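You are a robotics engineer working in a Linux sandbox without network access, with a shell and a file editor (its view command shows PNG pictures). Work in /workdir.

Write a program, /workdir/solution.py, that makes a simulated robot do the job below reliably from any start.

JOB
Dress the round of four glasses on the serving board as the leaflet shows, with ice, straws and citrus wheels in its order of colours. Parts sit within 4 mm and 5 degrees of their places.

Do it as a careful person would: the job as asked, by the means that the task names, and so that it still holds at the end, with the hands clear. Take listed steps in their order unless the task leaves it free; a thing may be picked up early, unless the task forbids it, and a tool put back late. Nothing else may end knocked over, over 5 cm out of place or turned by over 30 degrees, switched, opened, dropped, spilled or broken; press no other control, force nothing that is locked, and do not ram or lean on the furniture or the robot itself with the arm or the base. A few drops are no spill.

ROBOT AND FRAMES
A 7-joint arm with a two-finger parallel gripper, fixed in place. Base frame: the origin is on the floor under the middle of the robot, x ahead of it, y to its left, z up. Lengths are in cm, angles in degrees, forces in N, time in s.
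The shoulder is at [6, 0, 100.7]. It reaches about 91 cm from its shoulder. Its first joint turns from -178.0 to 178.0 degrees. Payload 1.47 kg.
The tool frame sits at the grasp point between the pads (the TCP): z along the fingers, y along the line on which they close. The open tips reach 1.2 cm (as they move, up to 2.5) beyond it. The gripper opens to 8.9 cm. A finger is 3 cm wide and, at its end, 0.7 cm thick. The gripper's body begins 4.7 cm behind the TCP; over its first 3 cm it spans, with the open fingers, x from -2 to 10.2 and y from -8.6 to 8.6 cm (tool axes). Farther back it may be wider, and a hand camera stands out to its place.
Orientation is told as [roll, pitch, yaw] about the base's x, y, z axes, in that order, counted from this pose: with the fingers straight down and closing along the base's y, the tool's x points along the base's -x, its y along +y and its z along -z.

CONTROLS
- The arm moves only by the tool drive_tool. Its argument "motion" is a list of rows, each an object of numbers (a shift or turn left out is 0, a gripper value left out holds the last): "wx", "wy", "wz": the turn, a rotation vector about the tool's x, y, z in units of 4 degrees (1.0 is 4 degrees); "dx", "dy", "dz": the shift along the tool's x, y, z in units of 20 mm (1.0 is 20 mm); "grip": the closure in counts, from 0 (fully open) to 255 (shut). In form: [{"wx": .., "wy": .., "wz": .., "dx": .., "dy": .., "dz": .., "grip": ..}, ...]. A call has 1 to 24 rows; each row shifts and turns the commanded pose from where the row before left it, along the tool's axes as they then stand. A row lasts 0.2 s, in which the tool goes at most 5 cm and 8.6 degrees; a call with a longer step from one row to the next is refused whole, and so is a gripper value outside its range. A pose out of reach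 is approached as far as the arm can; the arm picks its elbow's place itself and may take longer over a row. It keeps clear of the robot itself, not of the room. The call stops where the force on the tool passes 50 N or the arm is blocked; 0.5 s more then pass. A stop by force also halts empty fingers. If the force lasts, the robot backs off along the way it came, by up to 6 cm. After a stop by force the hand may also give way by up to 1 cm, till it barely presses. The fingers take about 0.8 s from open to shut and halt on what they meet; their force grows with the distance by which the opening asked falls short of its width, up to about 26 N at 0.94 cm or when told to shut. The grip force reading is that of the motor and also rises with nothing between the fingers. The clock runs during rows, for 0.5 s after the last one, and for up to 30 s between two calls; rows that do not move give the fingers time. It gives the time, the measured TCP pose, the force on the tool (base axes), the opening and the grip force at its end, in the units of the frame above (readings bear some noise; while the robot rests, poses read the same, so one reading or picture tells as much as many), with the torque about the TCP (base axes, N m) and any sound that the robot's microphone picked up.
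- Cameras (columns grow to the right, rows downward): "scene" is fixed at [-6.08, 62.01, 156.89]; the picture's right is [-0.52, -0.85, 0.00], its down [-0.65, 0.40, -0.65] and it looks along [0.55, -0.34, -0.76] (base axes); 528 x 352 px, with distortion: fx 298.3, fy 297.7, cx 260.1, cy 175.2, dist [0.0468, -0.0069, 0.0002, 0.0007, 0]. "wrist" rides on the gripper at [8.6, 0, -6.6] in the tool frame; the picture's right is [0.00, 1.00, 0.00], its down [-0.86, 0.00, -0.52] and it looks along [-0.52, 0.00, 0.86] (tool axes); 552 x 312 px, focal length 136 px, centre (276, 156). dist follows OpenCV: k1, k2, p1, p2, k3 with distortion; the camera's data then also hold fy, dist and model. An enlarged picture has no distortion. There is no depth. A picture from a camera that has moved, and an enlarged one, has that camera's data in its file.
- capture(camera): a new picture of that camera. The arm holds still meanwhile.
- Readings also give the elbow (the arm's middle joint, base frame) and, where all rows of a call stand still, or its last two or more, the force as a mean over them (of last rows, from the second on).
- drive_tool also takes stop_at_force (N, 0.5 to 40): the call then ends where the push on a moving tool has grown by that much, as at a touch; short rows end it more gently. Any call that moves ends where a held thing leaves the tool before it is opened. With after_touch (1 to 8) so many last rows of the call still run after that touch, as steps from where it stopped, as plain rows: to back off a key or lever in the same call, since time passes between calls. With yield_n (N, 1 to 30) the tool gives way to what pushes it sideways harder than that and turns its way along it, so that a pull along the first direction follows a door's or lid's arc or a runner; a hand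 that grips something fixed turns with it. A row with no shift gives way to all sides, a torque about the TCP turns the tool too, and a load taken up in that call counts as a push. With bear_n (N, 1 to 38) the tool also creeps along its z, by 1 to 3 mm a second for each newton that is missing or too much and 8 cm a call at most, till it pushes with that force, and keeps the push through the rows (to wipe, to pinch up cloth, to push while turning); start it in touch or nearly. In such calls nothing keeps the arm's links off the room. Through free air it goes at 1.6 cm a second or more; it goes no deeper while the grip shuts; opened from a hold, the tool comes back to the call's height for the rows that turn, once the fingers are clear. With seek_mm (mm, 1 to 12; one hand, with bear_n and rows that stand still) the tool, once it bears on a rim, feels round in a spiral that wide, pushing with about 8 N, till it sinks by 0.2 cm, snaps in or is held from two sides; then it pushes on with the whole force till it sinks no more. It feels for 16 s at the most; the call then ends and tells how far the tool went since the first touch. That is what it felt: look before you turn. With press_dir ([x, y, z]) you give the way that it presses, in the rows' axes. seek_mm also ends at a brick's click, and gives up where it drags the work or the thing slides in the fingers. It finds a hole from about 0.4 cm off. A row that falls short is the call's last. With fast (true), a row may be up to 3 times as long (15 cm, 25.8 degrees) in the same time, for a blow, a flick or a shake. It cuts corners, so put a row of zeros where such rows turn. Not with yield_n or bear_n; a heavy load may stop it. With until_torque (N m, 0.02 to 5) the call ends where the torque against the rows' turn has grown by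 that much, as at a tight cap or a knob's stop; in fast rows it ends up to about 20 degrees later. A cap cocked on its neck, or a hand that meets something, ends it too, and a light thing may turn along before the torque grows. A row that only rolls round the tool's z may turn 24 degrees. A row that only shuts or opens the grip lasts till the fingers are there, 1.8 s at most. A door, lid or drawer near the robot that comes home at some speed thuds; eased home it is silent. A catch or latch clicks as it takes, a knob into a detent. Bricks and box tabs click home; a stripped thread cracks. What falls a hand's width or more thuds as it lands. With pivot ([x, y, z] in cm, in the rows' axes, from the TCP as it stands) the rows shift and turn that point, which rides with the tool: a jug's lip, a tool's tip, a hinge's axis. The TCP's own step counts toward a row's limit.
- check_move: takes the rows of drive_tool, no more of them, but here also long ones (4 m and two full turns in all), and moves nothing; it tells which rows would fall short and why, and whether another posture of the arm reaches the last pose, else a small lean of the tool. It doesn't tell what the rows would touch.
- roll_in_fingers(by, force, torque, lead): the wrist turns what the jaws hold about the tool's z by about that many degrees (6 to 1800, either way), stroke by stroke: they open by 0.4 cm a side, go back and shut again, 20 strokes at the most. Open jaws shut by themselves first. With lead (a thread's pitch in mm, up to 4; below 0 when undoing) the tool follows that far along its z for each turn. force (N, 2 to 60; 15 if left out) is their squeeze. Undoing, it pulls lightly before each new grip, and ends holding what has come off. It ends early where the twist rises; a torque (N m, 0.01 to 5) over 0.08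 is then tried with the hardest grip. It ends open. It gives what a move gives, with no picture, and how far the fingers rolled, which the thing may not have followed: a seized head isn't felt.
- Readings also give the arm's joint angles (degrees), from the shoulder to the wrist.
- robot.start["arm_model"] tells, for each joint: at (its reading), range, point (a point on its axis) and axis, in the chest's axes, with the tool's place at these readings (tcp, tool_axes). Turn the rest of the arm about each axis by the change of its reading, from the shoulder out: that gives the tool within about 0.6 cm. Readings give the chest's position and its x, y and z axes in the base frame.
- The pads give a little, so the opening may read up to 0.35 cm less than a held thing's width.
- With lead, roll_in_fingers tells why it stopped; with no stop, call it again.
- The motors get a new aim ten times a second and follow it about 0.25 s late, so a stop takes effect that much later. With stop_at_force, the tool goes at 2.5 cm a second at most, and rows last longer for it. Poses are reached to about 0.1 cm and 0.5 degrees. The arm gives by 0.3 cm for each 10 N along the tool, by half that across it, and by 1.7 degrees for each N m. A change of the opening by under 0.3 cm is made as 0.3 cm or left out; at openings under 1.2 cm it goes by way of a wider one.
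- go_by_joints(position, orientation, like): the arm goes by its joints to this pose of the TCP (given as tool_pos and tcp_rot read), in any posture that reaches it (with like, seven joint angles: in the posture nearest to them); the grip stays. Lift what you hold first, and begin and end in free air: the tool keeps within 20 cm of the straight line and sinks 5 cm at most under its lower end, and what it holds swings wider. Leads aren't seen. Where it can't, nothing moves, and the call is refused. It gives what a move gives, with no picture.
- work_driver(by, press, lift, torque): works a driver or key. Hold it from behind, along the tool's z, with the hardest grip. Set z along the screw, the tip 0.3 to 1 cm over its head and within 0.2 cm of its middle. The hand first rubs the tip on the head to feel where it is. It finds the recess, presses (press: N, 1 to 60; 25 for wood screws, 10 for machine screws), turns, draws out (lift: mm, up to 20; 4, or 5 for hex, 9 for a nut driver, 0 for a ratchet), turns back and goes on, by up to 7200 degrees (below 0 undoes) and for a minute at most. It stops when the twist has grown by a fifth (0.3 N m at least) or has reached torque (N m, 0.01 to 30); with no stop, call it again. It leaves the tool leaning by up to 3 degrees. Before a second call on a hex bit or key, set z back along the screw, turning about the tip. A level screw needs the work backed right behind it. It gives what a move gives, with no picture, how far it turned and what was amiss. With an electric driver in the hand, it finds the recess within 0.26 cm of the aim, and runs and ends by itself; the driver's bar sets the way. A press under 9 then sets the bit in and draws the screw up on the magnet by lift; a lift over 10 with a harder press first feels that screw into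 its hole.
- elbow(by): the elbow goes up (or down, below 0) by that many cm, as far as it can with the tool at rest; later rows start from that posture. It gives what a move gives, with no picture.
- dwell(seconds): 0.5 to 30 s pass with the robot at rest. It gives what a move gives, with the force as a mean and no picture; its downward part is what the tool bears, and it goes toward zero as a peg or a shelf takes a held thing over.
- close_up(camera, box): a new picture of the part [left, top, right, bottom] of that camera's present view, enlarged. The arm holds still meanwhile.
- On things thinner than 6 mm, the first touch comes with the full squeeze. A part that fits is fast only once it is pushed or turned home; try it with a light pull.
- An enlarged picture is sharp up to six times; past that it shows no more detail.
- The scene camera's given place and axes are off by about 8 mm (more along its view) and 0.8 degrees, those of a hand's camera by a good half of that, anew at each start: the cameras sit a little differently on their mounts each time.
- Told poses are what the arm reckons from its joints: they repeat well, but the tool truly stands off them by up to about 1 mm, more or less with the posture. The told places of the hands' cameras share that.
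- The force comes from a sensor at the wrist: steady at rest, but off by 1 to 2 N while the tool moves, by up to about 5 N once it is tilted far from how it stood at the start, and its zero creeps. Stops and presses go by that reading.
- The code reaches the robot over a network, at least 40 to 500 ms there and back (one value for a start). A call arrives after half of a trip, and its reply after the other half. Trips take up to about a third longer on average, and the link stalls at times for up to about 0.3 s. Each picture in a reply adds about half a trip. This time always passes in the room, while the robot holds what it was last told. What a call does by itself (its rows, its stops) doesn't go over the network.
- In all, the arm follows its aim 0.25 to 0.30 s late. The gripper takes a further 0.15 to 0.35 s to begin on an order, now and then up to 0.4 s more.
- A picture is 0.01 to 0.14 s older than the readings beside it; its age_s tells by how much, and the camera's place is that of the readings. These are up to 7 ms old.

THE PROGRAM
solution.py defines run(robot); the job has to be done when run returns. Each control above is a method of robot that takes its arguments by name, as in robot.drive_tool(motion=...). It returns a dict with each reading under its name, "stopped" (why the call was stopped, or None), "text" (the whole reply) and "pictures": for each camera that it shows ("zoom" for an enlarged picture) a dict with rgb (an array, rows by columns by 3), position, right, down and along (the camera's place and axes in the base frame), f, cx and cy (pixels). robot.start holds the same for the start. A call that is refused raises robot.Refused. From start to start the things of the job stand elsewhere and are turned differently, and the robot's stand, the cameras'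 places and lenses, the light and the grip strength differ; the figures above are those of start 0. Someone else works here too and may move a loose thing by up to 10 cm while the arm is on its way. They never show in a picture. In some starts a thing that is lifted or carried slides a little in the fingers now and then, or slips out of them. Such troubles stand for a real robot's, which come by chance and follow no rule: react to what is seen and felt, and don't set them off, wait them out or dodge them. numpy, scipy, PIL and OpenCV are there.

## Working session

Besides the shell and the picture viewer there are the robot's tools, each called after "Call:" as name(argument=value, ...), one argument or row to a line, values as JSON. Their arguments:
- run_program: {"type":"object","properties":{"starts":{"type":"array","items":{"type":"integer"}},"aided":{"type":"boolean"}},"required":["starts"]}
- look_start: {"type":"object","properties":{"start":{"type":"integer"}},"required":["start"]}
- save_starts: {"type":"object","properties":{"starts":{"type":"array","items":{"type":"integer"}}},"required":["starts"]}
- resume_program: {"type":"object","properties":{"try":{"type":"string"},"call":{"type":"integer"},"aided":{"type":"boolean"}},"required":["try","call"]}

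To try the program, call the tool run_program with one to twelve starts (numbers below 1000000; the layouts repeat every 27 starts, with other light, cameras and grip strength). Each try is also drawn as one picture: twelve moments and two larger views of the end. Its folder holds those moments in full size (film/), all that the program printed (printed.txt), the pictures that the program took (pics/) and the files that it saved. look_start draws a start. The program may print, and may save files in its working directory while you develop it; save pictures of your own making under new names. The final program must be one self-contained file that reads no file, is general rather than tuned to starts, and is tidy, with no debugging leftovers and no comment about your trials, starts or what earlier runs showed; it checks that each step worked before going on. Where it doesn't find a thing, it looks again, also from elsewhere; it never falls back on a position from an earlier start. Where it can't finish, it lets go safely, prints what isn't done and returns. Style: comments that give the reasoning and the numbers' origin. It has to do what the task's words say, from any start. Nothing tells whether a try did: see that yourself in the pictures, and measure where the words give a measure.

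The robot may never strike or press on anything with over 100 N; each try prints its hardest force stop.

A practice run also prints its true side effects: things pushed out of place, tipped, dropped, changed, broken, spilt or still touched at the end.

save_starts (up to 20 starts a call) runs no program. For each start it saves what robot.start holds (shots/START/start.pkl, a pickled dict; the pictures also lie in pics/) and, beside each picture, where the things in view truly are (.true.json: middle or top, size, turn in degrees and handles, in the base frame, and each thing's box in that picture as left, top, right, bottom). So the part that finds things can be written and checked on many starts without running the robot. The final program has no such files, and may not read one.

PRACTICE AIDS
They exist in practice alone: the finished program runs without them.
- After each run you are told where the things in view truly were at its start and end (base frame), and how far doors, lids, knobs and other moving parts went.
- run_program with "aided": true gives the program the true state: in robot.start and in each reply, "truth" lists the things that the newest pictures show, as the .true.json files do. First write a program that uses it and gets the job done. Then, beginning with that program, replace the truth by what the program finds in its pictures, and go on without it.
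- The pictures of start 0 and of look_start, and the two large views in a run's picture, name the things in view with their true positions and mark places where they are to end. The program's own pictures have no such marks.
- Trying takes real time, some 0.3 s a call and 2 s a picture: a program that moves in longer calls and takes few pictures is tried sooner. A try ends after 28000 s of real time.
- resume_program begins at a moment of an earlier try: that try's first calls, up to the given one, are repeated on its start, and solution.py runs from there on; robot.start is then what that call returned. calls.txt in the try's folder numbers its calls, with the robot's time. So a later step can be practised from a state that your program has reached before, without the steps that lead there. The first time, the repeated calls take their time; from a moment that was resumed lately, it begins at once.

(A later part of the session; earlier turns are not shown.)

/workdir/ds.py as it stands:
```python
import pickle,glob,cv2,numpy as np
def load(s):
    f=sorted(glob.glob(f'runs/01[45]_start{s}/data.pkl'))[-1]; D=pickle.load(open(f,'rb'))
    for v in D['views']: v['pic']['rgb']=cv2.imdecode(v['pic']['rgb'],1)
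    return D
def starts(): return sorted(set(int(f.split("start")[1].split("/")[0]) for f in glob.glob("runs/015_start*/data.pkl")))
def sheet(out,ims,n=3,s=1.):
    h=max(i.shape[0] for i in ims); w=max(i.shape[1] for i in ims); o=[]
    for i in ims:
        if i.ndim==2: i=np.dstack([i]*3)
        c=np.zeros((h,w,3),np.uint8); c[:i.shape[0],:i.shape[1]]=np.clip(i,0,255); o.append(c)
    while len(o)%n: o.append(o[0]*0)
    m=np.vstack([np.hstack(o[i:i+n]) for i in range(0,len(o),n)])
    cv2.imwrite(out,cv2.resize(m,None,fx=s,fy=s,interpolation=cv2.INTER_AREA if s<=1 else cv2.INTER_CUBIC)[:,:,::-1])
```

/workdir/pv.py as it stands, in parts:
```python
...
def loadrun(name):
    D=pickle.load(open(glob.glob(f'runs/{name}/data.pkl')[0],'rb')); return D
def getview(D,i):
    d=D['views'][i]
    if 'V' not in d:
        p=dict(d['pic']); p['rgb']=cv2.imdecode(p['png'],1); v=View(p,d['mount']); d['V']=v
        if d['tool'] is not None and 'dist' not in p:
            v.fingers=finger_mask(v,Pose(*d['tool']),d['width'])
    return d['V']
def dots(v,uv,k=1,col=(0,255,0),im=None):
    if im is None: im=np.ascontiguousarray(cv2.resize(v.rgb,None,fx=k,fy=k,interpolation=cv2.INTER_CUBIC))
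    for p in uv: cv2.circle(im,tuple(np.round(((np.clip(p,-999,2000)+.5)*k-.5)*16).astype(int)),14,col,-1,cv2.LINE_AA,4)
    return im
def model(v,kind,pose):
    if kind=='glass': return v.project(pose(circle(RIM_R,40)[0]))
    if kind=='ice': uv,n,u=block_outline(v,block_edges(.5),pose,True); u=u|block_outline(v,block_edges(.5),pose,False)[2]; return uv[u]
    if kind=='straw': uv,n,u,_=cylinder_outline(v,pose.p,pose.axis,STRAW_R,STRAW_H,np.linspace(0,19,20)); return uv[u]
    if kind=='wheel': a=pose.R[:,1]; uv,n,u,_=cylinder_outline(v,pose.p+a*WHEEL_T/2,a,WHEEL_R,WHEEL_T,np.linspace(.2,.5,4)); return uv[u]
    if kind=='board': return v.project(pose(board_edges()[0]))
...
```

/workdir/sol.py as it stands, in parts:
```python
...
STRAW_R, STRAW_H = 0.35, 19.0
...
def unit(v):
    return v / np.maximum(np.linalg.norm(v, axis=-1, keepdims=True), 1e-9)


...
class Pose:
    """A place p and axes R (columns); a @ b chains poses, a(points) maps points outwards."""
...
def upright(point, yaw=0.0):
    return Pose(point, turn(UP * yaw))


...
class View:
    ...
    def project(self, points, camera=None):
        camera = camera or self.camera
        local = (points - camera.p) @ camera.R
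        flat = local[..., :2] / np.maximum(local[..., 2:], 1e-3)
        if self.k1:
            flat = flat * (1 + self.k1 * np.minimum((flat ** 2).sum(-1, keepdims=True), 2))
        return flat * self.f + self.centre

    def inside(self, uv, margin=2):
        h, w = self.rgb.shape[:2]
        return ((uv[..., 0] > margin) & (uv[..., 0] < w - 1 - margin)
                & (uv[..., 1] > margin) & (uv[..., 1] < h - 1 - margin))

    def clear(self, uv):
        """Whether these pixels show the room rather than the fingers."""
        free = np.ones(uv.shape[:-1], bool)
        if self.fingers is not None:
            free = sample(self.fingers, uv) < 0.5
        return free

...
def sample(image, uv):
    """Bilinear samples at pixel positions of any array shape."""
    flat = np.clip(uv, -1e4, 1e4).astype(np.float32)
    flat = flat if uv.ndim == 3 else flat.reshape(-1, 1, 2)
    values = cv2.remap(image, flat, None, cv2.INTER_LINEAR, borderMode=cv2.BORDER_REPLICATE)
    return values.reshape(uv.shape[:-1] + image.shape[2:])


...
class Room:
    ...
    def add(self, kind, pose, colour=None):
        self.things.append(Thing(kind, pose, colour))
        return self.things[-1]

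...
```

View /workdir/v/a.png

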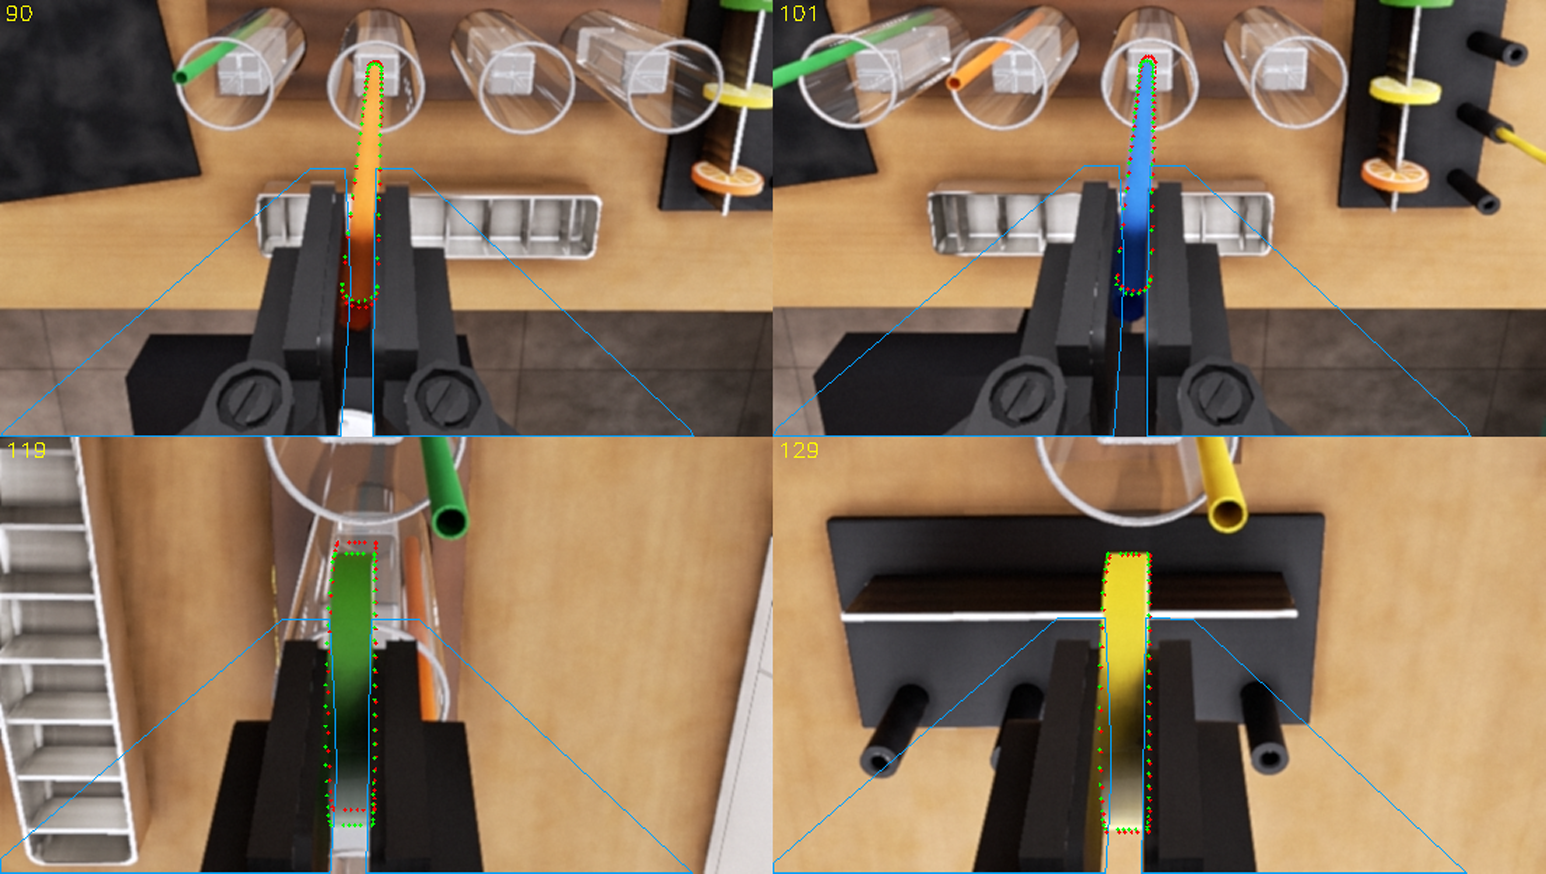

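```bash
cd /workdir && ls runs | tail -20; grep -h "regard" runs/01[678]_*/log.txt | cut -c1-150
```

```text
013_start18
014_start1
014_start3
015_start0
015_start1
015_start11
015_start12
015_start13
015_start16
015_start17
015_start19
015_start2
015_start6
015_start8
015_start9
016_start2
017_start0
017_start2
018_start1
018_start2
[82 p24 123s]    fit glass regard v [25] sup 0.86 moved -0.06 0.13 0.10 rot -0.4 0.1 0.0 err -0.03 0.07 0.02 tilt 0.5/1
[107 p29 166s]    fit glass regard v [30] sup 0.97 moved 0.07 0.02 -0.03 rot -0.0 0.0 -0.0 err 0.01 0.05 0.04 tilt 0.2/0
[130 p34 201s]    fit glass regard v [35] sup 0.97 moved -0.01 0.02 -0.06 rot -0.1 0.1 -0.0 err 0.02 0.06 0.01 tilt 0.3/0
[154 p39 239s]    fit glass regard v [40] sup 0.14 moved -0.20 0.00 -0.45 rot 0.0 3.3 0.0 err -0.39 -0.07 1.72 tilt 3.3/4
[154 p39 239s] TROUBLE in regard the glass can't be made out in the fingers
[157 p40 242s]    fit glass regard v [41] sup 0.11 moved -0.26 0.05 -0.56 rot 0.0 3.6 0.0 err -0.46 -0.04 1.64 tilt 3.6/4
[157 p40 242s] TROUBLE in regard the glass can't be made out in the fingers
[160 p41 244s]    fit glass regard v [42] sup 0.13 moved -0.29 0.04 -0.58 rot 0.0 3.3 0.0 err -0.47 -0.05 1.59 tilt 3.3/4
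[160 p41 244s] TROUBLE in regard the glass can't be made out in the fingers
[163 p42 247s]    fit glass regard v [43] sup 0.12 moved -0.23 -0.01 -0.50 rot 0.0 4.1 0.0 err -0.56 -0.08 1.66 tilt 4.2/4
[163 p42 247s] TROUBLE in regard the glass can't be made out in the fingers
[166 p43 250s]    fit glass regard v [44] sup 0.14 moved -0.22 -0.01 -0.36 rot 0.0 3.8 0.0 err -0.51 -0.06 1.80 tilt 3.8/4
[166 p43 250s] TROUBLE in regard the glass can't be made out in the fingers
[81 p24 136s]    fit glass regard [25] sup 0.97 mv -0.02 0.13 -0.09 rot -0.2 0.5 0.0 err -0.03 0.15 -0.08 tilt 0.4/1
[104 p29 177s]    fit glass regard [30] sup 1.00 mv -0.01 -0.01 -0.12 rot -0.2 -0.1 0.0 err -0.02 0.13 -0.05 tilt 0.3/0
[128 p34 222s]    fit glass regard [35] sup 0.97 mv -0.09 0.09 -0.01 rot -0.2 0.1 -0.0 err -0.03 0.12 -0.11 tilt 0.2/0
[151 p39 265s]    fit glass regard [40] sup 0.97 mv 0.01 0.05 -0.04 rot -0.2 -0.2 -0.0 err 0.01 0.04 -0.02 tilt 0.5/0
[175 p44 304s]    fit ice regard [45] sup 0.88 mv 0.39 0.01 0.11 rot -0.2 1.3 -0.0 err 0.28 0.04 0.24 tilt 1.5/1 yaw -0.6
[229 p55 403s]    fit ice regard [56] sup 0.93 mv 0.07 0.03 0.11 rot 0.0 0.4 0.0 err 0.13 0.06 0.13 tilt 0.2/0 yaw -0.3
[271 p64 476s]    fit ice regard [65] sup 0.88 mv 0.07 0.05 0.05 rot -0.0 0.6 0.0 err 0.13 0.07 0.12 tilt 0.7/0 yaw -0.4
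[313 p73 546s]    fit ice regard [74] sup 0.91 mv 0.21 0.04 0.03 rot -0.2 0.5 -0.0 err 0.19 0.02 0.12 tilt 0.5/0 yaw -0.4
[101 p28 157s]    fit glass regard [29] sup 0.94 mv 0.00 -0.00 0.02 rot -0.2 0.1 0.0 err -0.01 -0.01 0.00 tilt 0.4/0
[127 p33 203s]    fit glass regard [34] sup 1.00 mv 0.05 -0.04 0.05 rot 0.0 0.1 -0.0 err 0.11 0.03 0.02 tilt 0.2/1
[151 p38 241s]    fit glass regard [39] sup 1.00 mv -0.04 0.07 0.03 rot -0.1 0.0 -0.0 err 0.07 0.00 -0.06 tilt 0.1/0
[175 p43 280s]    fit glass regard [44] sup 1.00 mv -0.11 0.04 -0.03 rot -0.1 -0.1 -0.0 err -0.00 0.05 -0.07 tilt 0.1/0
[200 p48 318s]    fit ice regard [49] sup 0.92 mv 0.08 -0.02 -0.08 rot -0.1 -0.6 -0.0 err 0.07 0.00 -0.02 tilt 0.3/1 yaw -0.2
[233 p55 372s]    fit ice regard [56] sup 0.80 mv 0.13 0.02 0.10 rot -0.1 0.4 0.0 err 0.19 -0.02 0.14 tilt 0.7/0 yaw -0.5
[280 p64 437s]    fit ice regard [65] sup 0.78 mv 0.33 0.08 0.20 rot 0.1 1.0 0.0 err 0.27 -0.05 0.23 tilt 1.0/1 yaw 0.1
[333 p73 517s]    fit ice regard [74] sup 0.91 mv 0.60 -0.03 0.33 rot 0.2 2.7 -0.0 err 0.38 0.04 0.42 tilt 2.8/0 yaw -0.5
[74 p26 94s]    fit glass regard [27] sup 0.98 mv 0.02 0.04 0.00 rot -0.0 -0.3 -0.0 err 0.09 0.07 -0.09 tilt 0.2/0
[95 p31 128s]    fit glass regard [32] sup 0.93 mv -0.12 0.02 0.01 rot 0.1 -0.6 0.0 err 0.04 -0.02 -0.04 tilt 0.5/0
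[116 p36 158s]    fit glass regard [37] sup 0.98 mv -0.02 -0.02 -0.10 rot 0.1 0.6 -0.0 err -0.26 -0.09 -0.09 tilt 0.5/1
[137 p41 191s]    fit glass regard [42] sup 1.00 mv -0.08 0.04 -0.01 rot -0.1 0.1 -0.0 err 0.02 0.12 -0.07 tilt 0.5/0
[159 p46 221s]    fit ice regard [47] sup 0.74 mv -0.01 -0.01 -0.02 rot -0.0 -0.8 -0.0 err -0.05 -0.01 0.02 tilt 0.6/0 yaw 0.1
[197 p55 274s]    fit ice regard [56] sup 0.88 mv -0.00 -0.00 -0.01 rot 0.0 -0.1 0.0 err 0.05 0.00 0.01 tilt 0.2/0 yaw -0.3
[246 p66 342s]    fit ice regard [67] sup 0.97 mv 0.00 0.01 -0.06 rot 0.1 0.0 0.0 err 0.13 -0.02 0.09 tilt 0.1/0 yaw -0.1
[295 p77 414s]    fit ice regard [78] sup 0.85 mv 0.01 -0.02 -1.44 rot -0.2 2.3 -0.0 err -0.23 -0.04 -1.46 tilt 1.9/1 yaw 0.2
[343 p88 484s]    fit straw regard [89] sup 1.00 mv -0.03 0.01 0.05 rot 0.2 -0.3 -0.0 err -0.04 -0.04 -0.16 tilt 0.7/0
[369 p95 527s]    fit straw regard [96] sup 0.96 mv 0.15 -0.02 -2.49 rot 0.2 2.2 -0.0 err -0.15 -0.05 -2.51 tilt 2.1/0
[395 p102 566s]    fit straw regard [103] sup 0.95 mv -0.03 0.01 0.06 rot -0.1 -0.1 0.0 err -0.07 -0.02 -0.14 tilt 0.4/0
[421 p109 608s]    fit straw regard [110] sup 0.98 mv 0.16 0.01 -2.86 rot 0.2 2.4 -0.0 err -0.15 0.02 -2.85 tilt 2.3/0
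[448 p116 650s]    fit wheel regard [117] sup 1.00 mv -0.07 0.03 -0.17 rot 0.1 -0.0 0.0 err -0.05 0.00 -0.20 tilt 0.7/1 yaw -0.1
[472 p121 682s]    fit wheel regard [122] sup 0.83 mv -0.08 -0.06 -0.40 rot -0.0 -0.0 -0.1 err 0.08 -0.00 -0.12 tilt 0.5/0 yaw 0.1
[496 p126 714s]    fit wheel regard [127] sup 1.00 mv -0.05 -0.00 -0.05 rot 0.0 -0.0 -0.1 err 0.08 -0.00 -0.04 tilt 0.3/1 yaw -0.2
[72 p24 103s]    fit glass regard [25] sup 0.98 mv -0.00 0.00 -0.14 rot -0.6 -0.3 -0.0 err 0.00 0.01 0.07 tilt 0.6/0
[93 p29 138s]    fit glass regard [30] sup 1.00 mv 0.01 0.05 0.02 rot -0.2 0.0 0.0 err 0.08 0.05 -0.03 tilt 0.2/0
[114 p34 173s]    fit glass regard [35] sup 1.00 mv -0.08 -0.02 -0.52 rot 0.0 0.1 0.0 err 0.05 0.01 -0.01 tilt 0.5/0
[135 p39 205s]    fit glass regard [40] sup 1.00 mv -0.06 -0.02 -0.05 rot 0.0 -0.0 0.0 err 0.05 -0.00 -0.04 tilt 0.2/0
[157 p44 236s]    fit ice regard [45] sup 0.70 mv -0.00 -0.01 -0.23 rot 0.0 -0.3 -0.0 err 0.07 0.07 -0.02 tilt 0.4/0 yaw -0.3
[195 p53 294s]    fit ice regard [54] sup 0.69 mv -0.01 0.03 -0.15 rot 0.0 -0.8 0.0 err -0.02 0.09 -0.02 tilt 0.8/0 yaw -0.1
[233 p62 352s]    fit ice regard [63] sup 0.65 mv -0.00 0.04 0.01 rot 0.0 -0.2 0.0 err 0.10 0.02 0.03 tilt 0.3/0 yaw -0.3
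[262 p69 392s]    fit ice regard [70] sup 0.78 mv -0.02 -0.00 0.26 rot -0.1 -2.2 -0.0 err 0.14 -0.04 0.40 tilt 2.1/0 yaw 0.3
[321 p82 485s]    fit straw regard [83] sup 0.97 mv -0.03 0.04 0.14 rot 0.2 -0.3 -0.0 err -0.07 -0.05 -0.15 tilt 0.3/0
[347 p89 527s]    fit straw regard [90] sup 0.98 mv 0.05 0.02 -0.65 rot -0.0 0.6 -0.0 err -0.11 0.01 -0.79 tilt 0.8/0
[354 p91 533s]    fit straw regard [92] sup 0.98 mv 0.05 0.02 -0.67 rot -0.0 0.6 -0.0 err -0.05 0.04 -0.88 tilt 0.8/0
[361 p93 540s]    fit straw regard [94] sup 0.97 mv 0.13 -0.01 -0.48 rot -0.0 0.9 -0.0 err -0.06 0.01 -0.67 tilt 1.1/0
[387 p100 583s]    fit straw regard [101] sup 0.98 mv -0.01 0.03 -0.90 rot 0.2 0.7 0.0 err -0.17 0.02 -1.00 tilt 0.7/0
[394 p102 590s]    fit straw regard [103] sup 0.97 mv -0.01 0.01 0.02 rot -0.2 0.1 -0.0 err -0.12 0.05 -0.16 tilt 0.0/0
[401 p104 596s]    fit straw regard [105] sup 1.00 mv -0.01 0.00 -0.01 rot 0.0 0.0 -0.0 err -0.13 -0.03 -0.23 tilt 0.1/0
[427 p111 638s]    fit straw regard [112] sup 0.95 mv 0.09 -0.02 -0.78 rot 0.2 0.8 0.0 err -0.01 -0.01 -0.76 tilt 1.1/1
[454 p118 682s]    fit wheel regard [119] sup 0.74 mv -0.13 0.03 -0.28 rot -0.0 -0.0 0.0 err -0.08 0.03 -0.20 tilt 0.2/1 yaw 0.3
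[478 p123 717s]    fit wheel regard [124] sup 0.75 mv -0.14 0.05 -0.43 rot -0.0 0.0 0.0 err -0.08 0.02 -0.28 tilt 0.1/0 yaw -0.7
[499 p128 751s]    fit wheel regard [129] sup 1.00 mv 0.01 0.03 -0.06 rot -0.0 -0.0 0.0 err 0.07 0.03 0.02 tilt 0.1/0 yaw 0.2
```

```bash
cd /workdir && cat > t2.py <<'EOF'
from pv import *
ims=[]
for run in ('018_start1','018_start2'):
    D=loadrun(run); seen=set()
    for c in D['cases']:
        if c['ctx']=='regard' and c['kind'] in('straw','wheel') and c['views'][0] not in seen:
            i=c['views'][0]; seen.add(i); v=getview(D,i); p=Pose(*c['pose'])
            im=np.clip(255*(v.rgb/255)**0.55,0,255).astype(np.float32)
            im=dots(v,model(v,c['kind'],p),1,(255,0,0),np.ascontiguousarray(im))
            ims.append(im[:,216:316])
ims=ims[:20]
a=np.vstack([np.hstack(ims[:9]),np.hstack(ims[9:18])]) if len(ims)>=18 else np.hstack(ims)
cv2.imwrite('v/a.png',cv2.resize(a[...,::-1],None,fx=1.6,fy=1.6,interpolation=cv2.INTER_CUBIC)); print(len(ims))
EOF
python t2.py
```

```text
18[ WARN:0@0.350] global loadsave.cpp:1063 imwrite_ Unsupported depth image for selected encoder is fallbacked to CV_8U.
```

View /workdir/v/a.png

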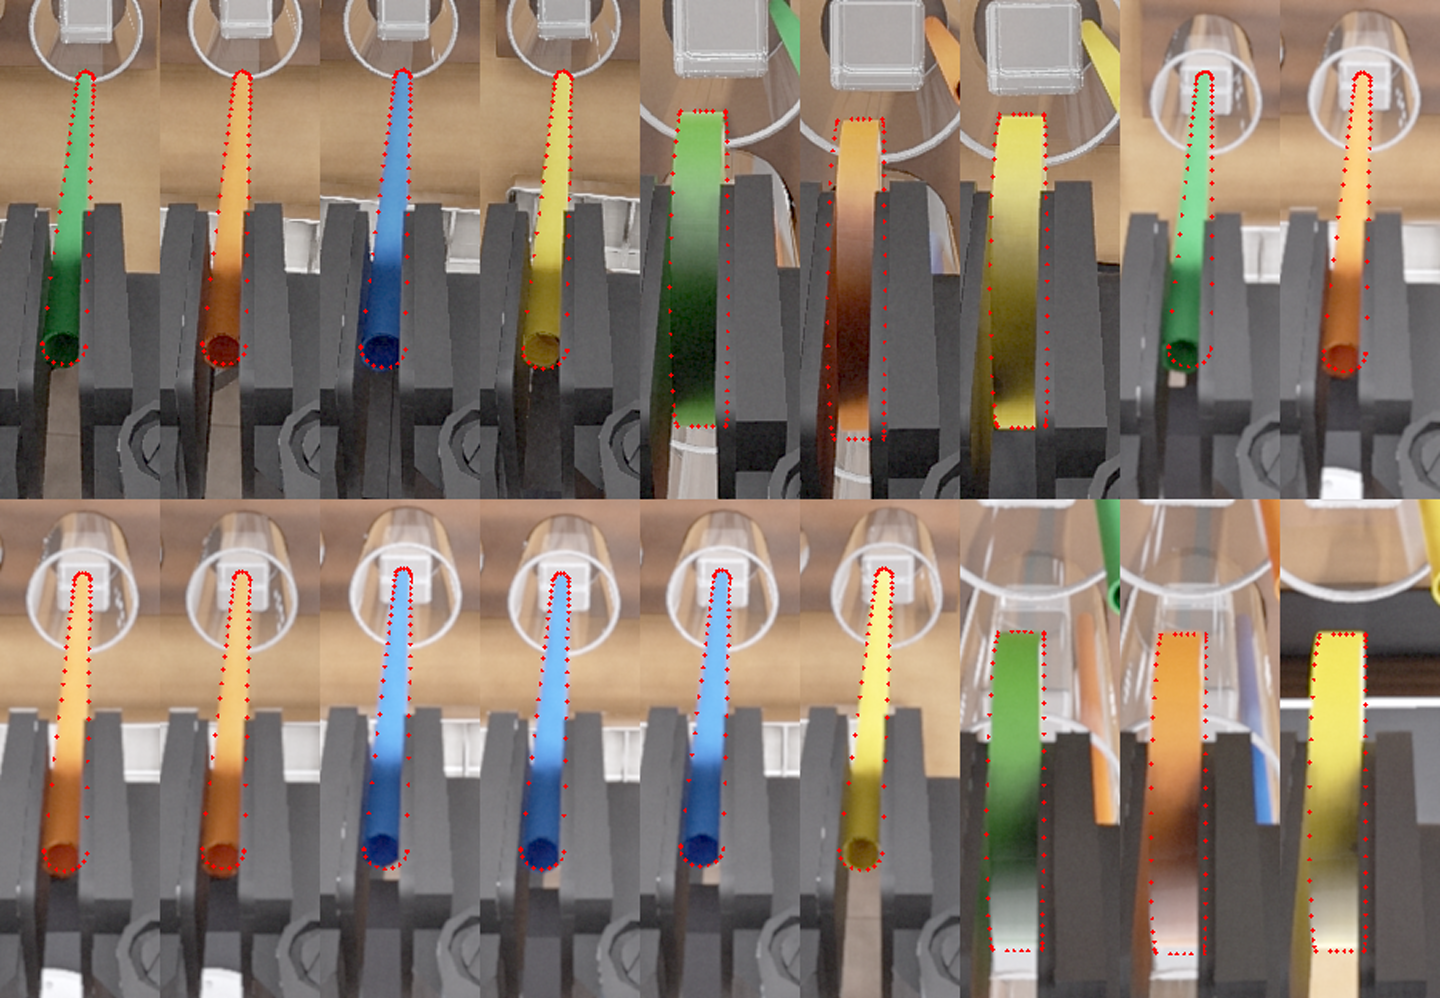

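```bash
cd /workdir && cat > t3.py <<'EOF'
from pv import *
ims=[]
for run,ids in (('018_start2',(116,117,121,122,126,127)),('018_start1',(114,115,119))):
    D=loadrun(run)
    for i in ids: ims.append(dots(getview(D,i),[],1))
sheet('v/a.png',ims,3,1)
EOF
python t3.py; ls runs/018_start2 runs/018_start2/film
```

```text
runs/018_start2:
calls.txt
data.pkl
film
film.png
log.txt
pics
printed.txt
solution.py

runs/018_start2/film:
00_0s.png
01_38s.png
02_60s.png
03_105s.png
04_137s.png
05_195s.png
06_243s.png
07_337s.png
08_421s.png
09_585s.png
10_687s.png
11_766s.png
```

View /workdir/v/a.png

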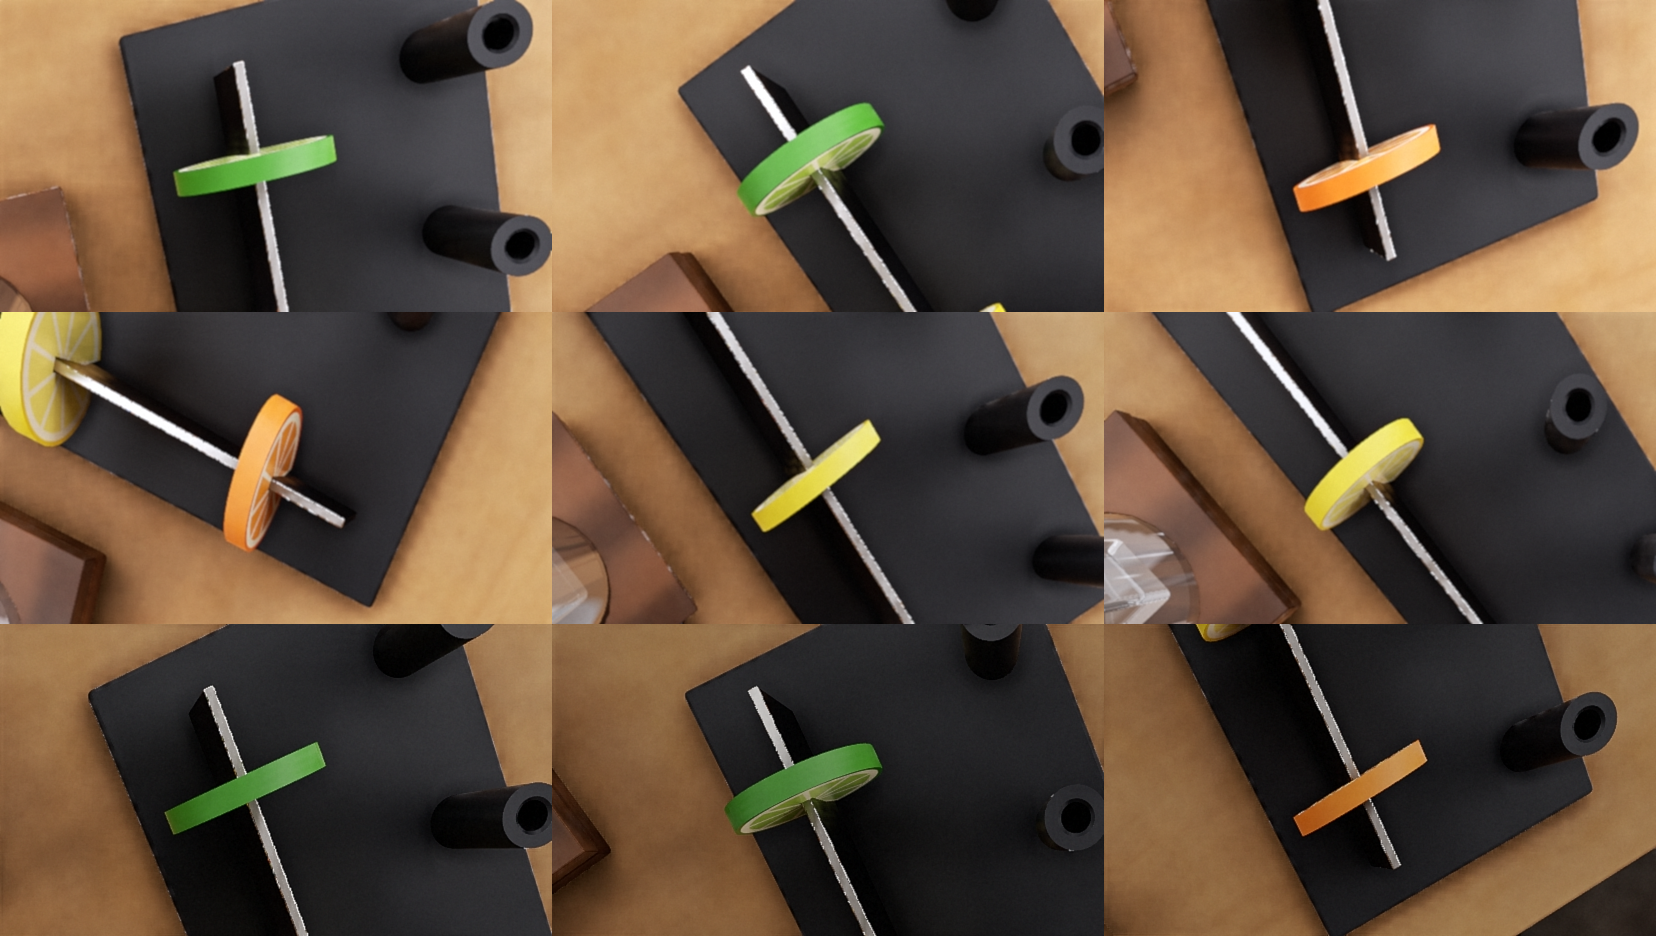

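```bash
cd /workdir && cat > t3.py <<'EOF'
from pv import *
# rectify wheel faces from the most oblique views
out=[]
for run in ('018_start2','018_start1'):
    D=loadrun(run); C=[]
    for i,d in enumerate(D['views']):
        if d['tool'] is None or 'dist' in d['pic']: continue
        for t in d['truth']:
            if 'wheel' in t['name']:
                p=upright(t['centre'],t['yaw']); cam=np.array(d['pic']['position']); s=unit(cam-p.p)
                q=abs(s@p.R[:,1])*d['pic']['f']/np.linalg.norm(cam-p.p)
                C.append((q,i,p,np.sign(s@p.R[:,1])))
    C.sort(key=lambda c:-c[0]); n=0
    for q,i,p,sg in C:
        v=getview(D,i)
        x,z=np.meshgrid(np.arange(-3,3,.015),np.arange(3,-3,-.015))
        uv=v.project(p(np.stack([x,0*x+sg*.35,z],-1)))
        if not v.inside(uv).all() or not v.clear(uv).all(): continue
        im=np.clip(255*(sample(v.rgb,uv)/255)**.7,0,255).astype(np.uint8)
        for k in range(-2,3): cv2.line(im,(int(200+k/.015*.5),390),(int(200+k/.015*.5),399),(255,0,0),1)
        out.append(im); n+=1
        if n==4: break
cv2.imwrite('v/a.png',np.vstack([np.hstack(out[:4]),np.hstack(out[4:])])[...,::-1])
EOF
python t3.py
```

```text
(no output)
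```

View /workdir/v/a.png

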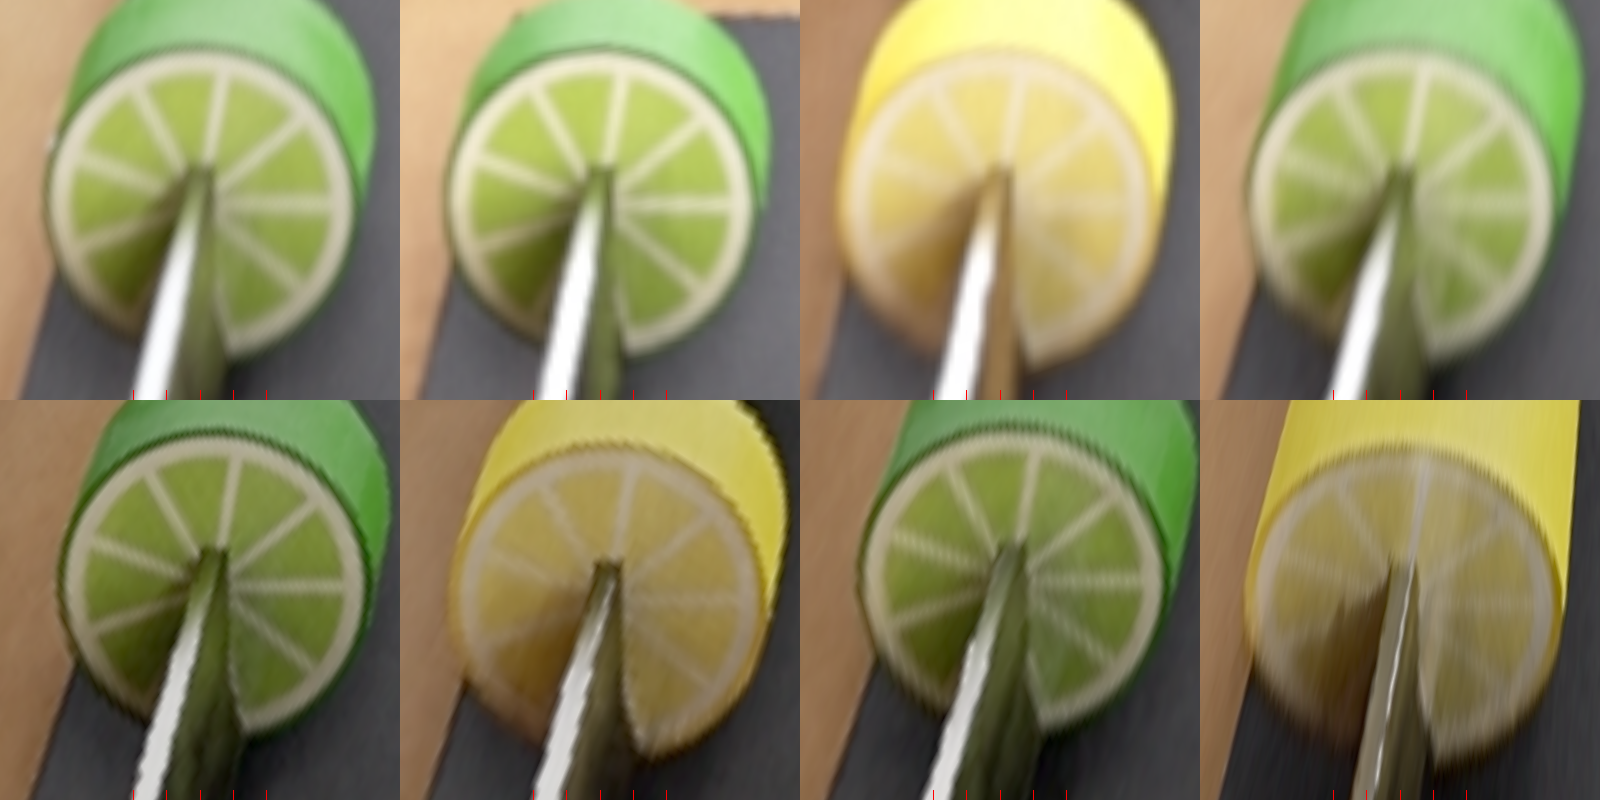

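```bash
cd /workdir && cat > t4.py <<'EOF'
from pv import *
rows=[]
for run in ('018_start1','018_start2'):
    D=loadrun(run); seen=set()
    for c in D['cases']:
        if c['ctx']=='regard' and c['kind'] in('straw',) and c['views'][0] not in seen:
            i=c['views'][0]; seen.add(i); v=getview(D,i); p=Pose(*c['pose'])
            s=np.arange(-0.8,3.0,0.05)
            away=unit((p.p-v.camera.p)-((p.p-v.camera.p)@p.axis)*p.axis)
            side=np.cross(away,p.axis)
            pts=p.p+STRAW_R*away-s[:,None,None]*p.axis+np.linspace(-.1,.1,5)[None,:,None]*side
            col=sample(v.colours,v.project(pts)).mean(1)
            light=col.mean(1); chroma=np.linalg.norm(np.diff(col,axis=1),axis=1)
            k=3
            r1=np.roll(chroma,-k)-np.roll(chroma,k); r2=np.roll(light,k)-np.roll(light,-k)
            r=np.maximum(r1,r2)[k:-k]; ss=s[k:-k]
            print(i,c['a'][0],'peak %.2f at %.2f'%(r.max(),ss[r.argmax()]),'max beyond .35: %.2f at %.2f'%(r[ss>.35].max(),ss[ss>.35][r[ss>.35].argmax()]), 'chroma in %.2f out %.2f'%(chroma[(s>.2)&(s<2.8)].min(),chroma[(s<-.2)].max()))
EOF
python t4.py
```

```text
89 green peak 0.85 at 0.85 max beyond .35: 0.85 at 0.85 chroma in 0.13 out 0.25
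96 orange peak 0.88 at -0.10 max beyond .35: 0.11 at 0.90 chroma in 0.86 out 0.21
103 blue peak 0.76 at -0.05 max beyond .35: 0.38 at 0.85 chroma in 0.43 out 0.06
110 yellow peak 0.95 at 0.05 max beyond .35: 0.43 at 0.95 chroma in 0.70 out 0.07
83 green peak 0.82 at -0.10 max beyond .35: 0.50 at 0.65 chroma in 0.43 out 0.15
90 orange peak 1.04 at -0.15 max beyond .35: 0.14 at 0.45 chroma in 0.99 out 0.13
92 orange peak 1.02 at -0.10 max beyond .35: 0.11 at 0.45 chroma in 1.00 out 0.13
94 orange peak 1.04 at -0.20 max beyond .35: 0.12 at 0.40 chroma in 0.97 out 0.38
101 blue peak 0.82 at 0.10 max beyond .35: 0.16 at 0.45 chroma in 0.82 out 0.11
103 blue peak 0.82 at -0.05 max beyond .35: 0.16 at 0.35 chroma in 0.82 out 0.09
105 blue peak 0.85 at 0.05 max beyond .35: 0.14 at 0.50 chroma in 0.81 out 0.10
112 yellow peak 0.84 at 0.00 max beyond .35: 0.35 at 0.90 chroma in 0.75 out 0.22
```

```bash
cd /workdir && grep -rhoi "stopped[^\n]\{0,160\}left[^\n]\{0,100\}" runs/*/printed.txt runs/*/calls.txt runs/*/log.txt 2>/dev/null | sort | uniq -c | sort -rn | head; grep -rhi "left the\|slipp" runs/*/printed.txt runs/*/calls.txt 2>/dev/null | cut -c1-260 | head -8; python - <<'EOF'
import json
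d=json.load(open('/workdir/shots/3/pics/000_scene.true.json')) if __import__('os').path.exists('/workdir/shots/3/pics/000_scene.true.json') else None
import glob
print(glob.glob('/workdir/shots/3/**',recursive=True))
print(json.dumps(d)[:2500] if d else '')
EOF
```

```text
STOP stopped in row 2: the held thing left the tool; the commanded pose is now the measured one
['/workdir/shots/3/', '/workdir/shots/3/start.pkl', '/workdir/shots/3/pics', '/workdir/shots/3/pics/000_wrist.true.json', '/workdir/shots/3/pics/000_scene.png', '/workdir/shots/3/pics/000_wrist.json', '/workdir/shots/3/pics/000_scene.json', '/workdir/shots/3/pics/000_scene.true.json', '/workdir/shots/3/pics/000_wrist.png']
{"time_s": 0.0, "things": [{"name": "serving board", "centre": [41.0, 38.2, 75.1], "size": [35.0, 9.1, 2.2], "yaw": -47.0, "tilt": 0, "foot_top_z": [74.0, 76.2], "box": [221, 150, 302, 224]}, {"name": "collins glass", "centre": [24.3, 55.7, 81.3], "size": [5.5, 5.5, 13.5], "yaw": 170.0, "tilt": 0, "foot_top_z": [74.6, 88.1], "box": [202, 201, 225, 237]}, {"name": "long ice block", "centre": [32.2, 33.0, 78.4], "size": [2.8, 2.8, 8.8], "yaw": 110.0, "tilt": 0, "foot_top_z": [74.0, 82.8], "box": [276, 187, 287, 209]}, {"name": "cocktail straw", "centre": [70.3, 16.8, 84.3], "size": [0.7, 0.7, 19.0], "yaw": 140.0, "tilt": 0, "foot_top_z": [74.8, 93.8], "box": [307, 89, 313, 118]}, {"name": "lime wheel", "centre": [67.5, 24.3, 78.4], "size": [4.8, 0.7, 4.7], "yaw": -40.0, "tilt": 0, "foot_top_z": [76.1, 80.8], "box": [287, 120, 295, 131]}, {"name": "collins glass", "centre": [15.5, 63.8, 81.3], "size": [5.5, 5.5, 13.5], "yaw": -63.0, "tilt": 0, "foot_top_z": [74.6, 88.1], "box": [171, 230, 199, 266]}, {"name": "long ice block", "centre": [9.8, 40.4, 75.4], "size": [2.8, 2.8, 8.8], "yaw": 43.0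, "tilt": 90, "foot_top_z": [74.0, 76.8], "box": [254, 254, 281, 282]}, {"name": "cocktail straw", "centre": [62.6, 7.6, 84.3], "size": [0.7, 0.7, 19.0], "yaw": 140.0, "tilt": 0, "foot_top_z": [74.8, 93.8], "box": [333, 101, 342, 130]}, {"name": "orange wheel", "centre": [58.5, 13.6, 78.4], "size": [4.8, 0.7, 4.7], "yaw": -40.0, "tilt": 0, "foot_top_z": [76.1, 80.8], "box": [317, 134, 324, 145]}, {"name": "collins glass", "centre": [8.4, 54.2, 81.3], "size": [5.5, 5.5, 13.5], "yaw": -7.0, "tilt": 0, "foot_top_z": [74.6, 88.1], "box": [205, 251, 230, 287]}, {"name": "long ice block", "centre": [51.2, 1.8, 78.4], "size": [2.8, 2.8, 8.8], "yaw": -11.0, "tilt": 0, "foot_top_z": [74.0, 82.8], "box": [348, 141, 361, 161]}, {"name": "cocktail straw", "centre": [74.2, 21.4, 84.3], "size": [0.7, 0.7, 19.0], "yaw": 140.0, "tilt": 0, "foot_top_z": [74.8, 93.8], "box": [295, 84, 300, 113]}, {"name": "collins glass", "centre": [28.3, 67.4, 81.3], "size": [5.5, 5.5, 13.5], "yaw": 11.0, "tilt": 0, "foot_top_z": [74.6, 88.1], "box": [163, 194, 190, 229]}, {"name": "long ice block", "centre": [47.8, 46.7, 78.4], "size": [2.8, 2.8, 8.8], "yaw": -152.0, "tilt": 0, "foot_top_z": [74.0, 82.8], "box": [234, 155, 245, 177]}, {"name": "cocktail straw", "centre": [66.5, 12.2, 84.3], "size": [0.7, 0.7, 19.0], "yaw": 140.0, "tilt": 0, "foot_top_z": [74.8, 93.8], "box": [319, 94, 328, 123]}, {"name":
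```

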